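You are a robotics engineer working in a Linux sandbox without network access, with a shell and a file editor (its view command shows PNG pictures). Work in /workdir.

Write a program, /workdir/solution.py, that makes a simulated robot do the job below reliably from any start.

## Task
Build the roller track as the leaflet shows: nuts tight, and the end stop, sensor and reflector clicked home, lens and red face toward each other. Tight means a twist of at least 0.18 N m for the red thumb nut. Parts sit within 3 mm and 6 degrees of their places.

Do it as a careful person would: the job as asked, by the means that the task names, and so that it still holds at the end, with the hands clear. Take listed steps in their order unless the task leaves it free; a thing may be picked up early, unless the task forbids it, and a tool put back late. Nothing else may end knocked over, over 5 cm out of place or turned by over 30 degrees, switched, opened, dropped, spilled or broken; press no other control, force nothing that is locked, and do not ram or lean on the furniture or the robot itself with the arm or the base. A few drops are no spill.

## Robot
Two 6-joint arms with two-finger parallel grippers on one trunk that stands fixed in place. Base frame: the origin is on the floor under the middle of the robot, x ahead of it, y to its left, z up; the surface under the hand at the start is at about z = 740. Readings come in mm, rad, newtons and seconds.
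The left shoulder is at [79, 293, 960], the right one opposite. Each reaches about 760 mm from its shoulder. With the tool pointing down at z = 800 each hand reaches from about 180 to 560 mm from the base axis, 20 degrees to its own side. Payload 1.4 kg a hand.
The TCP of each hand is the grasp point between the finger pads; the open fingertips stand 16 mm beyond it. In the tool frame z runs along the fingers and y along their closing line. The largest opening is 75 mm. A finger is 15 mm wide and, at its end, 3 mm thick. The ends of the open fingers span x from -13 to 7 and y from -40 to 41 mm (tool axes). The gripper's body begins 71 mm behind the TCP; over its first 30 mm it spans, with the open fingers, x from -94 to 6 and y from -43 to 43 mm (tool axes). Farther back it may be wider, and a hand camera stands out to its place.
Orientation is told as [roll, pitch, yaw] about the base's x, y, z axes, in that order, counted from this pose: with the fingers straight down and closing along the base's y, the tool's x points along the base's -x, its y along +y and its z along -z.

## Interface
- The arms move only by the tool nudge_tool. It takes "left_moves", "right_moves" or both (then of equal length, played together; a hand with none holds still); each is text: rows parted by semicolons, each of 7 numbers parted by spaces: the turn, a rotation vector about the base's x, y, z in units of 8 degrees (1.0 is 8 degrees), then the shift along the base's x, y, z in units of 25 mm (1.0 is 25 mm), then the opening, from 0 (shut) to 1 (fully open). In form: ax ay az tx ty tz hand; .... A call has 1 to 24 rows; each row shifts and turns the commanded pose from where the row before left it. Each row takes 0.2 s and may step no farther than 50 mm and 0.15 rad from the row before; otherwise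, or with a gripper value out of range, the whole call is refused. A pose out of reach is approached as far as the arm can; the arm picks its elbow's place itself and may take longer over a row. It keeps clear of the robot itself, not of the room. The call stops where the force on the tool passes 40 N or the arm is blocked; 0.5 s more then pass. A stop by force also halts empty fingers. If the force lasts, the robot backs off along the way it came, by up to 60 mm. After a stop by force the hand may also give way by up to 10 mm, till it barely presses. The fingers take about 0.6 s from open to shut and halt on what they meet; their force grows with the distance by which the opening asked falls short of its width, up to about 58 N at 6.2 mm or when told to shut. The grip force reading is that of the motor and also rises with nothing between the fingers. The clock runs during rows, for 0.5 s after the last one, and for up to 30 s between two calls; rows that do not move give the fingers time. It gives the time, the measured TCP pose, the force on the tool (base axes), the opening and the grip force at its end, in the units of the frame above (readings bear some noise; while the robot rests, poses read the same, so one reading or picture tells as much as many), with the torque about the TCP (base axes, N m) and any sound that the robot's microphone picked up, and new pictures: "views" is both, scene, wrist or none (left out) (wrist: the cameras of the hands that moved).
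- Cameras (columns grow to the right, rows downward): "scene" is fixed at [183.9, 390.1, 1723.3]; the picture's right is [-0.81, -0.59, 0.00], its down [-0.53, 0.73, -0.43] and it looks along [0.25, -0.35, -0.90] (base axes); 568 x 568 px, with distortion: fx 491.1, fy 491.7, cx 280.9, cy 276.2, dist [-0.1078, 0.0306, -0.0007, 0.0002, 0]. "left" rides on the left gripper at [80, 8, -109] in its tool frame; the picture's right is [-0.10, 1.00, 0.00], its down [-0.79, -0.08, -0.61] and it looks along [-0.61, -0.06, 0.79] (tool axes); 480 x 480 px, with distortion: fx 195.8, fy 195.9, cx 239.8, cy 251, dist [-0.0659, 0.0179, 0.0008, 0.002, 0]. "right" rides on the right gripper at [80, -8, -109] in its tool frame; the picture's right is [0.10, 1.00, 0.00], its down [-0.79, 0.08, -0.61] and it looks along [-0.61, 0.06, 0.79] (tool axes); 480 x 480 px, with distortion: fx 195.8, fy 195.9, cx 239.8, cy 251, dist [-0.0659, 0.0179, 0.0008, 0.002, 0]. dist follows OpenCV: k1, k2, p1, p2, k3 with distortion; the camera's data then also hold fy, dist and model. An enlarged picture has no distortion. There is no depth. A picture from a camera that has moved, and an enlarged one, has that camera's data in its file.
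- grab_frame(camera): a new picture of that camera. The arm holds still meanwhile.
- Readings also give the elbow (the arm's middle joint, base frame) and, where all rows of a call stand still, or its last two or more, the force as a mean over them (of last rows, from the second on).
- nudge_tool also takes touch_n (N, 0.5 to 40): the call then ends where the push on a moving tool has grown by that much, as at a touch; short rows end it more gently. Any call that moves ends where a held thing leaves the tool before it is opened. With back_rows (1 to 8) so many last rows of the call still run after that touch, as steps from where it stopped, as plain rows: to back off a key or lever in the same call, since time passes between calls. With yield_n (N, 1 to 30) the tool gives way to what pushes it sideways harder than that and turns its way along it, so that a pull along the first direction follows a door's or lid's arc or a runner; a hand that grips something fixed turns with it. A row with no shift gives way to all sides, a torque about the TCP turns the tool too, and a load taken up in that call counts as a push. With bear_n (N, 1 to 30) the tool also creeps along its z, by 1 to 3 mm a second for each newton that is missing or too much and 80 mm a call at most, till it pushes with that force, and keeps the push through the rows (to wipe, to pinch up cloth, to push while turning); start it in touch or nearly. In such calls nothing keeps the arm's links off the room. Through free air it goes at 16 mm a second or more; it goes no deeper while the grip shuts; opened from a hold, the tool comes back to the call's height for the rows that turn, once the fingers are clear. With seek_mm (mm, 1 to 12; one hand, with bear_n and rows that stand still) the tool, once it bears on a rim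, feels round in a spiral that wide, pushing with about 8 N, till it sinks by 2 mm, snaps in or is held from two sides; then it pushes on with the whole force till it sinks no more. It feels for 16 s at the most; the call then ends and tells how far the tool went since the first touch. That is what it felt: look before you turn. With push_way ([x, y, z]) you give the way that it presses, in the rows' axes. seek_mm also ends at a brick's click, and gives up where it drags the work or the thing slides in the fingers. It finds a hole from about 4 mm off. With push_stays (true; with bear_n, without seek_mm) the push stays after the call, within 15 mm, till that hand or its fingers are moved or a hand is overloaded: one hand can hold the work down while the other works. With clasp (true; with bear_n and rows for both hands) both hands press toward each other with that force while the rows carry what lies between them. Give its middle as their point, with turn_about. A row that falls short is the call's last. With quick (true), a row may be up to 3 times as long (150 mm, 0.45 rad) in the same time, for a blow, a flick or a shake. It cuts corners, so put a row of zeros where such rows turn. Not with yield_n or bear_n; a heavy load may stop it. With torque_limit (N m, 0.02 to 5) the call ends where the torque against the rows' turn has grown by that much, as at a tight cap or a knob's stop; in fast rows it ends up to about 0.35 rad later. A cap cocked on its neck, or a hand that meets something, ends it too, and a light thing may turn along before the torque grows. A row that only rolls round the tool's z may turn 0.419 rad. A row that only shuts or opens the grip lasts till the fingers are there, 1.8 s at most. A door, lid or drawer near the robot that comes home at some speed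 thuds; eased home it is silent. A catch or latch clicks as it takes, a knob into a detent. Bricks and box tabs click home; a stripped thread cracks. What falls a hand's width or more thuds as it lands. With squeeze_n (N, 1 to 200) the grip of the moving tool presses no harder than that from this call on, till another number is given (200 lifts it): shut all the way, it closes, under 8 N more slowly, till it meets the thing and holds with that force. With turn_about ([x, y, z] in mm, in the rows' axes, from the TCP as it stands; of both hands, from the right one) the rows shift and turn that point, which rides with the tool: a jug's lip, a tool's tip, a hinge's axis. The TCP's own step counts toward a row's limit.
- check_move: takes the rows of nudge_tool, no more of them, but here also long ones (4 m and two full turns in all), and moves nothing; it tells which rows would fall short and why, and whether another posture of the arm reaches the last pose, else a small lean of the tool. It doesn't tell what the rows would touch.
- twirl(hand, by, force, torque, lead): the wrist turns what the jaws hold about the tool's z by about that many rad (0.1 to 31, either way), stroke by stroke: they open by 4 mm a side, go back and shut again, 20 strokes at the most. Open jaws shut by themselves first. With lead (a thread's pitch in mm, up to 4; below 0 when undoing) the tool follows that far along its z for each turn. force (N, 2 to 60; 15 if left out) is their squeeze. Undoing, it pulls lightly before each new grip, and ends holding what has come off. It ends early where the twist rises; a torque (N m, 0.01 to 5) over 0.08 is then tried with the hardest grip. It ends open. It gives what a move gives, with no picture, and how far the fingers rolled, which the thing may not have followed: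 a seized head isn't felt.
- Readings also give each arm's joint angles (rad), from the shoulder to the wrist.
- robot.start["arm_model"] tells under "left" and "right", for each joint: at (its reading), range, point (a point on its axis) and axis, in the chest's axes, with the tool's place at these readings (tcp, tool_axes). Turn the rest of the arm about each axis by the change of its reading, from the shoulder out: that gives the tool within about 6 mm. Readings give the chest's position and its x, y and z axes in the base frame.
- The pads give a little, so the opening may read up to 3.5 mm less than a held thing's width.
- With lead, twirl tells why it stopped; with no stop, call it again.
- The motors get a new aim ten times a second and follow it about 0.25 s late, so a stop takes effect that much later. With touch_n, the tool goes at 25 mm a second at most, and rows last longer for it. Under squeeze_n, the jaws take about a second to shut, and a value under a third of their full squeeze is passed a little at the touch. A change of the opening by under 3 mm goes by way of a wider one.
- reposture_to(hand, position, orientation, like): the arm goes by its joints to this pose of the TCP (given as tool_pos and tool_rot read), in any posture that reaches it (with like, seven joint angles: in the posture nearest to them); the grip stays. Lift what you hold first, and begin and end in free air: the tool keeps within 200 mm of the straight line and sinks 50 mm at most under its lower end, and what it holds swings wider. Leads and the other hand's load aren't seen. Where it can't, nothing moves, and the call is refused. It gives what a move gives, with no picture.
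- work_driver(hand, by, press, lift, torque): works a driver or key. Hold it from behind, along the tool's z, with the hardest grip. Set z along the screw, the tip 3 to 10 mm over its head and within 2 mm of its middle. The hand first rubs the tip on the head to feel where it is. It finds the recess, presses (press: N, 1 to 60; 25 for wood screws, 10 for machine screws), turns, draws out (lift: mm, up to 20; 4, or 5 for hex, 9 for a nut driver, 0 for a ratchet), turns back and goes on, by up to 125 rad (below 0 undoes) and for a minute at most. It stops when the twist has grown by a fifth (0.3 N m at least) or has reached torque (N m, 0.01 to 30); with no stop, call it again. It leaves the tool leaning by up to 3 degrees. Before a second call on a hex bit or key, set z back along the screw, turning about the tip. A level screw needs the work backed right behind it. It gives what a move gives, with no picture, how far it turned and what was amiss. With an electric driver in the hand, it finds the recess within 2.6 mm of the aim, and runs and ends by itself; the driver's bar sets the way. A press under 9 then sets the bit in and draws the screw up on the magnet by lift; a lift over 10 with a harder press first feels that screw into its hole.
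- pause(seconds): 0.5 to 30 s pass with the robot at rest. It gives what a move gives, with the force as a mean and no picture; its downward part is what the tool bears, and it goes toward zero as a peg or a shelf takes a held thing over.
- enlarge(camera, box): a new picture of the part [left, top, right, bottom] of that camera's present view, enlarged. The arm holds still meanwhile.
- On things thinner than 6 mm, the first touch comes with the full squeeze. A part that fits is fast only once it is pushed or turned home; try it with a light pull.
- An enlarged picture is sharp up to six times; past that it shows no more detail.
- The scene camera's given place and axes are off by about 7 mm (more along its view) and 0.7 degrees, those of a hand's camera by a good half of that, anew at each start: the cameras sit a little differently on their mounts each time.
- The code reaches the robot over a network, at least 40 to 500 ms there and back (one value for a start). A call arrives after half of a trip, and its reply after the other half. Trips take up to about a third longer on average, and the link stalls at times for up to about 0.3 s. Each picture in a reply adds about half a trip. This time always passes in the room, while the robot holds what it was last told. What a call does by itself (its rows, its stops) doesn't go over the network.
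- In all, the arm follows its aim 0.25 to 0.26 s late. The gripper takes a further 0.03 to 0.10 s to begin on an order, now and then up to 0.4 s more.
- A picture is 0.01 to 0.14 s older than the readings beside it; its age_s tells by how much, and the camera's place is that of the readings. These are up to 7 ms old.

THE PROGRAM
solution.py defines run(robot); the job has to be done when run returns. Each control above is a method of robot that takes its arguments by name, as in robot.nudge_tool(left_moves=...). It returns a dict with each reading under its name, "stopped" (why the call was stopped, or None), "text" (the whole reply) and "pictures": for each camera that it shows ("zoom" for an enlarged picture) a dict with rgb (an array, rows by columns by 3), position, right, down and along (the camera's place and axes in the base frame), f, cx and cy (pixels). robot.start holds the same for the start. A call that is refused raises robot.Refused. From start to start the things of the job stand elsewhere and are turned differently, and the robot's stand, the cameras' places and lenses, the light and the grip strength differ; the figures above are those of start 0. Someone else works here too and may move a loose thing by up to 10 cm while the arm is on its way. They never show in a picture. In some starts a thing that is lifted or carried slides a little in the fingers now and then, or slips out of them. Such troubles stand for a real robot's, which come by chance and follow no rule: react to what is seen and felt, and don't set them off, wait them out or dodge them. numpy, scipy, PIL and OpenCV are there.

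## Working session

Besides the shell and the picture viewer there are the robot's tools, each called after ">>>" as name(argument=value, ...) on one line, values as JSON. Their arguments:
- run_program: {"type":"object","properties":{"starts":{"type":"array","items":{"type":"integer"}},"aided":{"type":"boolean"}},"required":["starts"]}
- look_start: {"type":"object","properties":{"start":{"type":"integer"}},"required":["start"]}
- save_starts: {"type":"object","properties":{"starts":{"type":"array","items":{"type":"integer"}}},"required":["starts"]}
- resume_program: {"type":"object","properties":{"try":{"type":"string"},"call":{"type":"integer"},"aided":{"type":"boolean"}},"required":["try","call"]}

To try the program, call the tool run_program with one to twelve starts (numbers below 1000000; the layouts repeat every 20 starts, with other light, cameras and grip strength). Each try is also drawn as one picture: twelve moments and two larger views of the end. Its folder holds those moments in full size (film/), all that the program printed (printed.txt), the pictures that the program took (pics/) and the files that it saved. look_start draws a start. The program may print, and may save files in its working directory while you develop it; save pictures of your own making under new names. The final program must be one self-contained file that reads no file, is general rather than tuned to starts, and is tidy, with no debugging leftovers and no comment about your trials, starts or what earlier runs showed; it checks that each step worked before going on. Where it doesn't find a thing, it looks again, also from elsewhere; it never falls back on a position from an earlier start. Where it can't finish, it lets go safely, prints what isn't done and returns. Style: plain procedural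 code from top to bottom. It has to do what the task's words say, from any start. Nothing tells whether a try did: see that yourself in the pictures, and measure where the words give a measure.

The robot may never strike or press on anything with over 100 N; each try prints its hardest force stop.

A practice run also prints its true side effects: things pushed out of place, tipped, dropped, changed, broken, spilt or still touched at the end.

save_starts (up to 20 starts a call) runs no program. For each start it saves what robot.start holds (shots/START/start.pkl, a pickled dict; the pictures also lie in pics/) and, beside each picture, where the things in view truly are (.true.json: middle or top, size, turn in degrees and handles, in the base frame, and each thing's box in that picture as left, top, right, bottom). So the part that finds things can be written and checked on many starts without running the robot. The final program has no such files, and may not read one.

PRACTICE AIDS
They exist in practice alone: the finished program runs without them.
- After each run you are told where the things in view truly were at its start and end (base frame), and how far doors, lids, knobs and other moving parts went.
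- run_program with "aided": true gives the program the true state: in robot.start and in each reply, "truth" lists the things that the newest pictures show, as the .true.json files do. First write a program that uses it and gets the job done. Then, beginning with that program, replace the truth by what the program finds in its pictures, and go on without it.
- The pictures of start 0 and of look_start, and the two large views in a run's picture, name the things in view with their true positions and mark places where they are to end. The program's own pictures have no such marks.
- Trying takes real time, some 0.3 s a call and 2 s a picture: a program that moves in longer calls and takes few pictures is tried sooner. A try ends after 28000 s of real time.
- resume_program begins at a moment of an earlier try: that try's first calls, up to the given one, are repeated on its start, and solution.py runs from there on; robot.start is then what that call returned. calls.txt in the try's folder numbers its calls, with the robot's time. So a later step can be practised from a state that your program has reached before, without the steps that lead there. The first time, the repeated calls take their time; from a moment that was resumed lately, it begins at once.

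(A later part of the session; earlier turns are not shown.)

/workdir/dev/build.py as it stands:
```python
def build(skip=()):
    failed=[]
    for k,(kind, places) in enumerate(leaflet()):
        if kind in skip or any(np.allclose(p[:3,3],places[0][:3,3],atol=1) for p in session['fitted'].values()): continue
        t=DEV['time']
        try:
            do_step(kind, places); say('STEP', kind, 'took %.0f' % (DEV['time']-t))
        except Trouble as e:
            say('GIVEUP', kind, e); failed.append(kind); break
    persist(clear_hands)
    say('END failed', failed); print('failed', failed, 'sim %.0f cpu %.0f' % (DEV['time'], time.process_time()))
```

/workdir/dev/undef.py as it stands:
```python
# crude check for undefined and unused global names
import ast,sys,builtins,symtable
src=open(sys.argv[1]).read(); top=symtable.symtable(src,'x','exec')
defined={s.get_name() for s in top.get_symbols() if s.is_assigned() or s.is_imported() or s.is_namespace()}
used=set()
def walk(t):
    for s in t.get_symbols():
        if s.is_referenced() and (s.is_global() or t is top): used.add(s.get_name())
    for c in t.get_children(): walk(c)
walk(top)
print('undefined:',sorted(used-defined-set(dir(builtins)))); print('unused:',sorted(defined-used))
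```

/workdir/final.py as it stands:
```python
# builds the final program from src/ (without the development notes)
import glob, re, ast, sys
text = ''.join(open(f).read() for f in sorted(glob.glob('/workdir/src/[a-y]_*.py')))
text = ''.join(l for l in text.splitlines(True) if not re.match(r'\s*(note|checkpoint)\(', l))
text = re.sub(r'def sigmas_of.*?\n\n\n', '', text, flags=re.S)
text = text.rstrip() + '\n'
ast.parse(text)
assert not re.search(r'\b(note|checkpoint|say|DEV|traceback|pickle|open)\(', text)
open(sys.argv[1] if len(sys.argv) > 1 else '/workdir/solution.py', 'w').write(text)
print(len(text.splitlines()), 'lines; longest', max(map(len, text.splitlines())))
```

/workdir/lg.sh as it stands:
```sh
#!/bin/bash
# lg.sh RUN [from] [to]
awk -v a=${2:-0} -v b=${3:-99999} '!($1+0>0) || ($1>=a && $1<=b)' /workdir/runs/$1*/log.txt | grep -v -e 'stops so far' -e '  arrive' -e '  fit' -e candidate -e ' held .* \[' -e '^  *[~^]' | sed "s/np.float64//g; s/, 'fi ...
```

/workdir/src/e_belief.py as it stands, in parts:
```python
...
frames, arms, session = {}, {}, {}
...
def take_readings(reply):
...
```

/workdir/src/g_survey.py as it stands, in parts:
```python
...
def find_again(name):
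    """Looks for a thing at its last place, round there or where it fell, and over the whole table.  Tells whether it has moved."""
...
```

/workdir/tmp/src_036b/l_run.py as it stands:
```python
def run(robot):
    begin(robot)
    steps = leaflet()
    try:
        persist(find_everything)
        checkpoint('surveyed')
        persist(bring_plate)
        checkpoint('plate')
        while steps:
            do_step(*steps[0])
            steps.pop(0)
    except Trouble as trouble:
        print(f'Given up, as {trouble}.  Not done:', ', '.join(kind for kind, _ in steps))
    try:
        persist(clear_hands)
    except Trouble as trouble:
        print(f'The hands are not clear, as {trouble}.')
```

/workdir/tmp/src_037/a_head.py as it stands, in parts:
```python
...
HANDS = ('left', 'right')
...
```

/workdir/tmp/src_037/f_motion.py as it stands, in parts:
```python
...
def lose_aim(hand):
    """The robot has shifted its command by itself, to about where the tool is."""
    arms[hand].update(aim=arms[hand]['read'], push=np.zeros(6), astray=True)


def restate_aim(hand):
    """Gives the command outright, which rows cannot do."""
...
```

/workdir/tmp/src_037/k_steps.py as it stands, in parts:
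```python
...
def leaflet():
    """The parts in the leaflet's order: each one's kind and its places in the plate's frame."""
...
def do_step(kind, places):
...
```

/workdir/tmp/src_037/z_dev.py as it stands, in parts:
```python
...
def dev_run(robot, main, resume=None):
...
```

```bash
cd /workdir && cat src/k_steps.py src/l_run.py
```

```text
# ---------------------------------------------------------------- the leaflet's steps

HOLES, PINS, FOOT = [(x, 0, 0) for x in both(STUD_X)], [(x, 0, 0) for x in both(STUD_Y)], [(0, 0, 0)]
RAIL_TOP = PLATE_TOP + RAIL_HEIGHT
STRIP_TOP = RAIL_TOP + STRIP_HEIGHT
POST_DEPTH = SOCKET_TOP - PLATE_TOP

# For each kind: the points of it that have to meet their places, the height at which they go in, and how well to aim.
ENTRIES = {'rail': (HOLES, STUD_TOP - PLATE_TOP, 1.2), 'strip': (HOLES, STUD_TOP - RAIL_TOP, 1.2),
           'steel': (PINS, 15.5, 1.3), 'orange': (PINS, 15.5, 1.3), 'nut': (FOOT, STUD_TOP - STRIP_TOP, 1.0),
           'stop': ([(x, 0, 0) for x in both(25)], POST_DEPTH, 1.0), 'sensor': (FOOT, POST_DEPTH, 1.0), 'reflector': (FOOT, POST_DEPTH, 1.0)}

NUT_GRIPS = [make_grip((0, 0, 9.5), 0, pitch, back, 25.4)['held'] for pitch, back in ((15, 10), (22, 10.5), (28, 11))]
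NUT_SQUEEZE, NUT_OPENING = 52, 42
FREE_RUN, LONGEST_RUN = 5.3 * 360, 10 * 360
TIGHT = 0.36    # N m as read: the asked twist and the most that the joints' friction adds


def height_of(name, place):
    """How high the highest of a thing's meeting points is above its place."""
    return misses(name, place, ENTRIES[kind_of(name)][0])[:, 2].max()


def rub(hand, tool, radius):
    """Rubs the held thing lightly on a rim, in a spiral round the tool pose, so that it sinks in where it fits."""
    spiral = [rot_z(180 * r)[:3, 0] * r for r in np.arange(1, radius, 1 / 6)]
    follow({hand: [joints_for(hand, shift(*step) @ tool) for step in spiral]}, 2.5, pushes={hand: np.zeros(6)})


def enter(hand, place):
    """Lowers the held thing until it has gone into its place."""
    name = arms[hand]['holds']
    points, entry, tolerance = ENTRIES[kind_of(name)]
    for _ in range(4):
        line_up(hand, place, points, entry + 4, tolerance)
        for radius in (0, 4, 6):
            if radius:
                rub(hand, tool_for(hand, where('plate') @ place, entry - 4), radius)
                note('rubbed', name, misses(name, place, points), radius)
            slide(hand, tool_for(hand, where('plate') @ place, entry - 6), 3, force=-2 * UP)
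            inspect(hand)
            note('pressed', name, misses(name, place, points), radius)
            if height_of(name, place) < entry - 3.5:
                break
        if height_of(name, place) < entry - 3.5 and np.abs(misses(name, place, points)[:, :2]).max() < 4:
            return
        slide(hand, shift(0, 0, entry + 6 - misses(name, place, points)[:, 2].min()) @ where(hand), 6)
    raise Trouble(f'the {name} does not go in')


def push_home(hand, place):
    """Lowers the held thing step by step; where it catches, it is rubbed loose rather than forced."""
    name, caught = arms[hand]['holds'], 0
    while caught < 5:
        before = height_of(name, place)
        slide(hand, tool_for(hand, where('plate') @ place, max(0, before - 15)), 5, force=-(3 + caught) * UP)
        inspect(hand)
        height = height_of(name, place)
        note('home', name, caught, misses(name, place, ENTRIES[kind_of(name)][0]))
        if height < 3 + caught:
            return
        if height > before - 5:
            caught += 1
            rub(hand, tool_for(hand, where('plate') @ place, height - 4), 3 + caught)
    raise Trouble(f'the {name} does not go home')


def click_home(hand, place):
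    """Presses the held thing in until it clicks."""
    name = arms[hand]['holds']
    for force in (6, 10, 15, 20):
        slide(hand, tool_for(hand, where('plate') @ place), 4, force=-force * UP, point=where(name)[:3, 3])
        inspect(hand)
        note('home', name, force, misses(name, place, ENTRIES[kind_of(name)][0]), arms[hand]['force'], session['clicked'])
        if session['clicked']:
            return
    raise Trouble(f'the {name} does not click')


def turning_range(hand, name, grip, caution):
    """The longest run of headings, clockwise, through which a hand can turn a nut."""
    inward = toward_shoulder(hand, where(name))
    headings = np.degrees(np.arctan2(-inward[1], -inward[0])) + np.arange(125, -126, -2.5)
    easy = strain(hand, shift(*where(name)[:3, 3]) @ np.array([rot_z(heading) for heading in headings]) @ grip, caution) < 2.9
    runs = np.split(headings, np.nonzero(np.diff(easy))[0] + 1)[int(not easy[0])::2]
    return max(runs, key=len, default=headings[:0])


def turning_plan(name):
    """The hand, grip and headings for turning a nut.  The hand leans more only if that makes the strokes much longer."""
    hands = sorted(HANDS, key=lambda hand: reach_of(hand, where(name)[:3, 3]))
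    for caution in (1.6, 1.3, 1, 0.5):
        plans = [(hand, k, turning_range(hand, name, grip, caution)) for hand in hands for k, grip in enumerate(NUT_GRIPS)]
        hand, k, headings = max(plans, key=lambda plan: len(plan[2]) * 0.85 ** plan[1])
        if len(headings) > 20:
            return hand, NUT_GRIPS[k], headings
    raise Trouble(f'the {name} is out of reach')


def tighten(name, place):
    """Turns a nut down stroke by stroke until the twist stays high; the grip slips before the thread could strip."""
    def seat(heading):
        return shift(*(where('plate') @ place)[:3, 3] + max(0, height_of(name, place)) * UP) @ rot_z(heading) @ grip

    def turn(start, end, pushes=None):
        headings = np.linspace(start, end, int(abs(end - start) / 8) + 2)[1:]
        follow({hand: [joints_for(hand, seat(heading)) for heading in headings]}, pushes=pushes, rate=0.36)

    hand, grip, headings = turning_plan(name)
    first, last, firm = headings[0], headings[-1], 0
    note('tighten', name, hand, first, last, np.degrees(np.arccos(-grip[2, 2])).round())
    travel(hand, raised(hand, seat(first), 22), NUT_OPENING)
    while firm < 2:
        doubt(name, (0, 0, 0.5, 0, 0, 0))
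        if look(hand, *landmarks(), name) is False or session['turned'][name] > LONGEST_RUN:
            raise Trouble(f'the {name} does not run down the stud')
        if np.linalg.norm(gap(seat(first), where(hand))[:3]) > 8:
            slide(hand, seat(first), 8)
        settle(hand, seat(first), [(0, 0, 10)], 2.2, upright=1, tries=2)
        set_fingers({hand: 0}, squeeze_n=NUT_SQUEEZE)
        if abs(arms[hand]['width'] - 24.5) > 2.5:
            raise Trouble(f'the fingers missed the {name}')
        heading = first
        while heading > last + 5 and firm < 2 and np.linalg.norm(gap(seat(heading), where(hand))[:2]) < 5:
            step = min(heading - last, 12 if firm else max(28, FREE_RUN - session['turned'][name]))
            turn(heading, heading - step, {hand: push_for(hand, -UP * (session['turned'][name] < 360))})
            heading -= step
            session['turned'][name] += step
            firm = firm + 1 if arms[hand]['twist'] > TIGHT else 0
            note('turned', name, session['turned'][name], arms[hand]['twist'], height_of(name, place), arms[hand]['width'], gap(where(hand), seat(heading)))
        if firm:
            relax([hand])
        set_fingers({hand: NUT_OPENING})
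        if firm < 2:
            turn(heading, first)
    slide(hand, raised(hand, where(hand), 40), 10)
    doubt(name, (0, 0, 1, 0, 0, 0))
    look(hand, *landmarks(), name)
    note('TIGHT', name, misses(name, place, FOOT))
    if height_of(name, place) > 2.5:
        raise Trouble(f'the {name} sticks before it is down')


def confirm(hand, name, place):
    """Looks with both hands, if need be from higher up, whether a thing has stayed in its place."""
    for height in (0, 30):
        if height:
            slide(hand, raised(hand, where(hand), height))
        put(name, 'plate', place, (1, 1.5, 0.7, 0.005, 0.005, 0.005))
        seen = look_across(hand, name) or look(hand, *landmarks(), name)
        note('FITTED', name, seen, misses(name, place, ENTRIES[kind_of(name)][0]))
        if seen and np.abs(misses(name, place, ENTRIES[kind_of(name)][0])).max() < 3.5:
            return
    if seen is False:
        find_again(name)
    if seen is not None and np.abs(misses(name, place, ENTRIES[kind_of(name)][0])).max() > 3.5:
        raise Trouble(f'the {name} has not stayed in its place')


def next_part(kind, place):
    """The loose part of a kind that is in a hand or on the plate, or else nearest at hand and to its place."""
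    def effort(name):
        point = where(name)[:3, 3]
        hindrance = -2000 if frames[name]['parent'] in HANDS else -1000 if on_plate(name) else 1000 * has_fallen(name)
        return hindrance + reach_to(point) + 0.5 * np.linalg.norm(point - (where('plate') @ place)[:3, 3])

    return min((name for name in things(kind) if name not in session['fitted']), key=effort)


def fit_part(kind, places):
    """Fetches a part and fits it in one of its places, which are all as good as each other; returns the part and the place."""
    name = next_part(kind, places[0])
    points, entry, _ = ENTRIES[kind]
    endings = holds(name, [where('plate') @ place for place in places], final_grips(name), 'held', entry + 10, 30)
    if not endings:
        raise Trouble(f'the place of the {name} is out of reach')
    hand = fetch(name, endings)
    place = min(places, key=lambda place: strain(hand, tool_for(hand, where('plate') @ place)))
    travel(hand, raised(hand, tool_for(hand, where('plate') @ place, entry), 22))
    doubt('plate', (0.2, 0.2, 0, 0, 0, 0.001))
    check_place(hand, 'plate')
    look_at_held(hand, *landmarks()[1:])
    post_lookout(hand, shift(0, 0, entry) @ where('plate') @ place, points)
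    checkpoint(name + ' held')
    session['clicked'] = False
    enter(hand, place)
    if kind != 'nut':
        (click_home if kind in POSTS else push_home)(hand, place)
    let_go(hand, 'plate')
    confirm(hand, name, shift(0, 0, 6 * (kind == 'nut')) @ place)
    return name, place


def leaflet():
    """The parts in the leaflet's order: each one's kind and its places in the plate's frame."""
    def places(x, y, z, turns):
        return [shift(x, y, z) @ rot_z(turn) for turn in turns]

    steps = [('rail', places(0, y, PLATE_TOP, (0, 180))) for y in (STUD_Y, -STUD_Y)]
    steps += [('steel', places(NOTCHES[k], 0, ROLLER_HEIGHT, both(90))) for k in (5, 3, 2, 1, 0)]
    steps += [('orange', places(NOTCHES[k], 0, ROLLER_HEIGHT, both(90))) for k in (6, 4)]
    steps += [('strip', places(0, y, RAIL_TOP, (0, 180))) for y in (STUD_Y, -STUD_Y)]
    steps += [('nut', places(x, y, STRIP_TOP, range(0, 360, 15))) for x, y in STUDS]
    return steps + [('stop', places(SLOT_X, 0, PLATE_TOP, both(90))), ('sensor', places(SOCKET_X, -SOCKET_Y, PLATE_TOP, [90])),
                    ('reflector', places(SOCKET_X, SOCKET_Y, PLATE_TOP, [-90]))]


def open_steps():
    """The leaflet's steps whose places are still empty."""
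    filled = [place[:3, 3].tolist() for place in session['fitted'].values()]
    return [(kind, places) for kind, places in leaflet() if places[0][:3, 3].tolist() not in filled]


def review():
    """Looks from several sides whether the posts are still in their places; one that is not has to be fitted again."""
    for name in [name for name in POSTS if name in session['fitted']]:
        seen = [measure(view, name) for view in overview(apply(where(name), (0, 0, 30)))]
        note('REVIEW', name, seen)
        if seen.count(False) > seen.count(True):
            del session['fitted'][name]
            find_again(name)


def recover():
    """After a trouble: brings the hands into free air and finds what is lost."""
    for hand in HANDS:
        name = arms[hand]['holds']
        if has_slipped_out(hand):
            carry(hand, None)
            session['lost'][name] = where(name)
            put(name, *arms[hand]['origin'], LYING if arms[hand]['origin'][0] == 'table' else TUMBLED)
    for hand in HANDS:
        if where(hand)[2, 3] < TABLE + TRAVEL_HEIGHT:
            relax([hand])
            if not arms[hand]['holds'] and arms[hand]['opening'] < arms[hand]['width'] - 3:
                set_fingers({hand: arms[hand]['width'] + 12})
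            slide(hand, raised(hand, where(hand), 30), 8)
    for name in list(session['lost']):
        find_again(name)
    for hand in HANDS:
        if arms[hand]['holds']:
            doubt(arms[hand]['holds'], 2 * SLIDING)


def persist(step, *arguments):
    """Does a step, and does it again after a trouble; after several, with a fresh grip on its part."""
    for attempt in range(8):
        try:
            if attempt:
                recover()
            if attempt % 3 == 0 or step is not fit_part:
                empty_hands()
            return step(*arguments)
        except (Trouble, ValueError) as trouble:    # the latter from a fit that has nothing to go on
            note('TROUBLE', trouble, traceback.format_exc() * isinstance(trouble, ValueError))
            reason = trouble
    raise Trouble(reason)


def do_step(kind, places):
    if kind == 'strip' and any(kind_of(name) == 'strip' for name in session['fitted']):
        persist(gather_nuts)
    name, place = persist(fit_part, kind, places)
    if kind == 'nut':
        session['turned'][name] = 0
        checkpoint(name + ' on')
        persist(tighten, name, place)
    session['fitted'][name] = place
    put(name, 'plate', place, SEATED)
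    checkpoint(name + ' fitted')


def clear_hands():
    """Sets down whatever the hands still hold, and takes them out of the way."""
    session['lost'].clear()
    recover()
    empty_hands()
    for hand in HANDS:
        stand_aside(hand)


def run(robot):
    begin(robot)
    try:
        persist(find_everything)
        checkpoint('surveyed')
        persist(bring_plate)
        checkpoint('plate')
        for _ in range(3):
            for kind, places in open_steps():
                do_step(kind, places)
            persist(review)
            if not open_steps():
                break
    except Trouble as trouble:
        print(f'Given up, as {trouble}.')
    if open_steps():
        print('Not done:', ', '.join(kind for kind, _ in open_steps()))
    try:
        persist(clear_hands)
    except Trouble as trouble:
        print(f'The hands are not clear, as {trouble}.')
```

```bash
cd /workdir && sed -n '/^def take_readings/,/^def /p' src/e_belief.py | head -50; cat dev/build.py > dev/s9.py; cat >> dev/s9.py <<'E'
import glob as _g
_glob = _g.glob
_g.glob = lambda p: ['/workdir/runs/038_start127/ck/132.pkl']
def main(robot):
    take_readings(robot.start)
    for hand in HANDS:
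        lose_aim(hand); arms[hand]['opening'] = arms[hand]['width']; restate_aim(hand)
    frames['rail 2']['model'] = None
    find_again('rail 2')
    kind, places = leaflet()[1]
    do_step(kind, places)
def run(robot): dev_run(robot, main, True)
E
./mk.sh s9
```

```text
def take_readings(reply):
    for sound in re.findall(r'snap|click|pop', str(reply.get('heard', ''))):
        session['clicked'] = sound != 'pop'
    for hand, arm in arms.items():
        step = read_joints(reply, hand) - arm['read']
        arm['read'] = arm['read'] + step
        arm['play'] = np.clip(arm['play'] + step / np.maximum(arm['backlash'], 0.001), -1, 1)
        arm['width'] = reply[hand + '_gripper_width']
        arm['force'] = np.array(reply[hand + '_wrist_force'])
        arm['twist'] = reply[hand + '_wrist_torque'][2]
        keep, slot = np.exp(-np.abs(step).sum() / 0.8), arm['wobble slot']
        arm['wobble'] = keep * arm['wobble']
        session['cov'][slot] *= keep
        session['cov'][:, slot] *= keep
        doubt(hand, np.hypot(WOBBLE * np.sqrt(1 - keep ** 2), np.clip(np.abs(step), 0.0003, 0.001)))
    return reply


def begin(robot):
undefined: []
unused: ['_glob', 'build', 'run', 'sigmas_of']
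```

>>> resume_program(try="038_start127", call=151)

```text
start 127: the program ran to its end; ended at 514 s after 125 calls; force stops 0; side effects: none; picture: runs/043_start127/film.png
truly, at the start (base frame, mm): notched rail middle [500.0, 407.0, 757.0], turned 8.0 degrees; guide strip middle [648.0, -468.0, 746.0], turned -93.0 degrees; notched rail middle [810.0, 236.0, 757.0], turned -92.0 degrees; guide strip middle [693.0, -475.0, 746.0], turned -91.0 degrees; steel roller middle [504.0, 231.0, 760.0], turned -88.0 degrees; steel roller middle [501.0, 303.0, 760.0], turned -88.0 degrees; steel roller middle [509.0, 88.0, 760.0], turned -88.0 degrees; steel roller middle [505.0, 195.0, 760.0], turned -88.0 degrees; orange roller middle [508.0, 123.0, 760.0], turned -88.0 degrees; steel roller middle [506.0, 160.0, 760.0], turned -88.0 degrees; orange roller middle [502.0, 267.0, 760.0], turned -88.0 degrees; red thumb nut middle [783.0, -470.0, 747.0], turned 27.0 degrees; red thumb nut middle [459.0, -390.0, 747.0], turned 68.0 degrees; red thumb nut middle [378.0, -319.0, 747.0], turned -141.0 degrees; red thumb nut middle [757.0, -418.0, 747.0], turned -14.0 degrees; end stop middle [531.0, -528.0, 776.0], turned -103.0 degrees
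truly, at the end (base frame, mm): notched rail middle [485.0, -133.0, 769.0], turned -90.0 degrees; guide strip middle [648.0, -468.0, 746.0], turned -93.0 degrees; notched rail middle [361.0, -131.0, 769.0], turned -91.0 degrees; guide strip middle [693.0, -475.0, 746.0], turned -91.0 degrees; steel roller middle [504.0, 231.0, 760.0], turned -88.0 degrees; steel roller middle [501.0, 303.0, 760.0], turned -88.0 degrees; steel roller middle [509.0, 88.0, 760.0], turned -88.0 degrees; steel roller middle [505.0, 195.0, 760.0], turned -88.0 degrees; orange roller middle [508.0, 123.0, 760.0], turned -88.0 degrees; steel roller middle [506.0, 160.0, 760.0], turned -88.0 degrees; orange roller middle [502.0, 267.0, 760.0], turned -88.0 degrees; red thumb nut middle [783.0, -470.0, 747.0], turned 27.0 degrees; red thumb nut middle [459.0, -390.0, 747.0], turned 68.0 degrees; red thumb nut middle [373.0, -395.0, 747.0], turned 26.0 degrees; red thumb nut middle [757.0, -418.0, 747.0], turned -14.0 degrees; end stop middle [531.0, -528.0, 776.0], turned -103.0 degrees
real 289 s sim 514 cpu 64 troubles 0
```

```bash
cd /workdir && W=200 ./lg.sh 043_start127 | grep -v guess | head -70
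```

```text
 132    0.0 LOADED /workdir/runs/038_start127/ck/132.pkl 0.8925977051671428
 133  243.8 CALL reposture_to {hand: left, position: [665.7, 254.10000000000002, 899.6000000000001], like: [0.19511038872872727, 0.868832705416898, 0.0, 1.121846545279229, 0.3701314937852792, 1.865111
 134  244.6 CALL reposture_to {hand: right, position: [322.70000000000005, -457.80000000000007, 962.5], like: [-0.5609000490878341, 0.054343753736075806, 0.0, 1.8269883952967834, 0.9978690971780382, 1
 141  258.6 FOUND rail 2 True [813.83, 234.44, 748.11] [0.0, -1.0, 0.02]
 141  258.6 drag left rail 2 [813.83, 234.44, 748.11] [-1.0, 0.06, 0.0] 80 68.0 0.84
 147  283.4 touch rail 2 [-1.5, -0.07, -5.09, 0.0, 0.01, -0.0] [4.1, -0.2, 3.1]
 157  304.3 FOUND rail 2 True [740.84, 237.65, 744.79] [0.0, -1.0, 0.01]
 157  304.3 dragged rail 2 77.73771077286115 [740.84, 237.65, 744.79] 86.355453294252
 157  304.3 drag left rail 2 [740.84, 237.65, 744.79] [-1.0, 0.06, 0.0] 80 47.0 0.14
 165  341.7 touch rail 2 [1.87, -0.47, 3.62, 0.0, -0.01, -0.0] [-8.6, 0.1, 3.9]
 176  367.6 FOUND rail 2 True [663.85, 240.79, 746.88] [-0.0, -1.0, 0.01]
 176  367.6 dragged rail 2 72.11142342449587 [663.85, 240.79, 746.88] 85.77776831713891
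 176  367.6 take left rail 2 {pitch: -50, width: 25.8, opening: 28.400000000000002, loose: 28.400000000000002} [663.85, 240.79, 746.88] 0.0
 183  391.1 CALL reposture_to {hand: left, position: [629.0978581599555, 257.1711955997607, 755.5389526777773], like: [0.07291721291590098, 0.963936613085245, 0.0, 1.4734381769122988, -0.0355475032153
 185  393.1 CALL reposture_to {hand: left, position: [621.5215170701962, 257.3549344002796, 750.9977912981715], like: [0.07291721291590098, 0.963936613085245, 0.0, 1.4734381769122988, 0.00062502526798
 187  395.2 CALL reposture_to {hand: left, position: [621.7748985608937, 257.3334890460379, 751.1444727921817], like: [0.07291721291590098, 0.963936613085245, 0.0, 1.4734381769122988, -0.0005762713325
 187  395.2 miss rail 2 [-6.42, 0.29, 0.64, 0.0, -0.03, -0.01]
 188  396.4 width rail 2 24.8
 190  398.7 park rail 2 [510.0, 380.0, 740.48] -165.00000000000003 [0.0, 0.0, 1.0]
 195  409.6 landed rail 2 [0.68, 0.77, 1.09, -0.0, 0.01, 0.01]
 199  413.9 take left rail 2 {pitch: 20, width: 16, opening: 28, loose: 28} [511.01, 380.84, 740.45] 0.01
 204  423.9 miss rail 2 [-0.43, 0.0, 0.41, -0.0, -0.0, -0.0]
 205  425.2 width rail 2 15.6
 217  456.6 FOUND plate False [404.62, -137.75, 740.21] [-0.0, -0.01, 1.0]
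 220  467.6 lookout right [245.0, -227.27, 978.13] [-0.37, -0.64, 0.67]
 223  473.6 DAZZLED [False, True]
 223  473.6 CHECKPOINT rail 2 held resume at 221
 226  476.0 line rail 2 62.0 [[-0.14, 0.93, -5.38], [-0.13, 0.49, -3.47]]
 231  480.2 line rail 2 62.0 [[-1.19, -0.32, -5.25], [-1.18, -0.86, -2.73]]
 235  483.4 line rail 2 62.0 [[-0.92, 0.57, 0.68], [-0.92, -0.36, 0.88]]
 238  486.4 pressed rail 2 [[-0.56, 3.08, 58.04], [-0.56, 2.14, 57.63]] 0
 239  491.0 rubbed rail 2 [[3.62, 6.31, 59.09], [3.63, 5.43, 57.52]] 4
 242  493.0 pressed rail 2 [[3.64, 5.16, 61.96], [3.68, 4.4, 58.06]] 4
 244  500.7 rubbed rail 2 [[1.23, 1.23, 48.72], [1.24, 1.26, 51.63]] 6
 247  502.2 pressed rail 2 [[-0.96, 0.4, 46.09], [-0.94, 0.16, 48.57]] 6
 250  504.9 home rail 2 0 [[-0.89, -1.25, 24.46], [-0.89, -1.18, 25.38]]
 253  507.5 home rail 2 0 [[-0.65, -1.33, 0.37], [-0.64, -1.01, 2.8]]
 257  513.6 FITTED rail 2 True [[-0.41, -1.09, 0.19], [-0.41, -0.76, -0.05]]
 257  513.6 CHECKPOINT rail 2 fitted resume at 256
 257  513.6 END
```

```bash
cd /workdir && cp -r src tmp/src_044 && python final.py && python dev/undef.py solution.py; diff tmp/final_037.py solution.py; wc -l solution.py; grep -n -i -E "note\(|checkpoint|DEV|trial|start [0-9]|open\(|pickle|truth|traceback" solution.py; sed -n 1,45p solution.py; cp solution.py tmp/final_044.py
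```

```text
2657 lines; longest 144
undefined: []
unused: ['run']
864c864
<     """Fits a thing in a view and takes the result over.  None: not in sight; False: not where expected.
---
>     """Fits a thing in a view and takes the result over.  None: not in sight, or steel that hardly shows; False: not where expected.
878c878
<         return False
---
>         return None if kind_of(name) == 'steel' and fit['share'] > 0.4 else False
1507c1507,1508
<         guesses.append((*supposing(name, inverse(where('table')) @ pose, best), best))
---
>         score, fitted = supposing(name, inverse(where('table')) @ pose, best)
>         guesses.append((score + 0.07, fitted, best))
1914,1916c1915,1917
<     It is hooked from behind; an upright rail is pressed on its top, and has to go aslant lest it tips.
<     A strip on its side is pressed on its top so that it does tip."""
<     pose, plans = where(name), []
---
>     It is hooked from behind; a lying rail may also be pressed on its top.  An upright rail is pressed on its top's
>     far edge and has to go aslant lest it tips; a strip on its side is pressed on top so that it does tip."""
>     pose, plans, pitches = where(name), [], np.arange(8, 72, 3)
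1918a1920
>     top = np.r_[middle[:2], points[:, 2].max() + 2]
1922c1924,1925
<         ways, back, tip = [across], across, middle - (np.ptp(points @ across) / 2 + 5) * across
---
>         beyond = -(np.ptp(points @ across) / 2 + 5) * across
>         ways, back, tips = [across], across, [middle + beyond, top + 0.3 * beyond]
1924,1929c1927,1932
<             ways, back, tip = [unit(across + 1.7 * sign * pose[:3, 0]) for sign in (1, -1)], inward, apply(pose, (12, 0, RAIL_HEIGHT + 2)) - 4 * across
<         if kind_of(name) == 'strip' and has_fallen(name):
<             tip = np.r_[middle[:2], points[:, 2].max() + 2]
<         for roll in both(90):
<             tools = [tool_pose(tip, np.degrees(np.arctan2(-back[1], -back[0])), pitch, roll) @ shift(0, 0, -16) for pitch in range(8, 72, 3)]
<             costs = strain(hand, np.array(tools)) + (np.arange(8, 72, 3) / 50) ** 2
---
>             ways, back, tips = [unit(across + 1.7 * sign * pose[:3, 0]) for sign in (1, -1)], inward, [top + beyond + 16 * pose[:3, 0]]
>         if kind_of(name) == 'strip':
>             tips = [top] if has_fallen(name) else tips[:1]
>         for (rank, tip), roll in product(enumerate(tips), both(90)):
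>             tools = [tool_pose(tip, np.degrees(np.arctan2(-back[1], -back[0])), pitch, roll) @ shift(0, 0, -16) for pitch in pitches]
>             costs = strain(hand, np.array(tools)) + (pitches / 50) ** 2 + 2.5 * rank
2657 solution.py
"""Builds the roller track that the leaflet shows, with two soft arms and their hand cameras.

Lengths are in mm and poses are 4 x 4 matrices in the base frame.  Parts are measured by fitting
edge models to pictures; every fit also refines a model of the arms' errors.
"""
import re
from functools import lru_cache
from itertools import product

import cv2
import numpy as np
from scipy.linalg import eigh
from scipy.spatial import ConvexHull, distance_matrix
from scipy.spatial.transform import Rotation

TABLE = 740.0
HANDS = ('left', 'right')
SIDE = {'left': 1, 'right': -1}
UP = np.array([0.0, 0.0, 1.0])


# ---------------------------------------------------------------- geometry

def shift(x=0.0, y=0.0, z=0.0):
    T = np.eye(4)
    T[:3, 3] = x, y, z
    return T


def spin(axis, angle):
    T = np.eye(4)
    j, k = (axis + 1) % 3, (axis + 2) % 3
    T[j, j] = T[k, k] = np.cos(angle)
    T[k, j] = np.sin(angle)
    T[j, k] = -T[k, j]
    return T


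def rot_x(degrees):
    return spin(0, np.radians(degrees))


def rot_y(degrees):
    return spin(1, np.radians(degrees))
```

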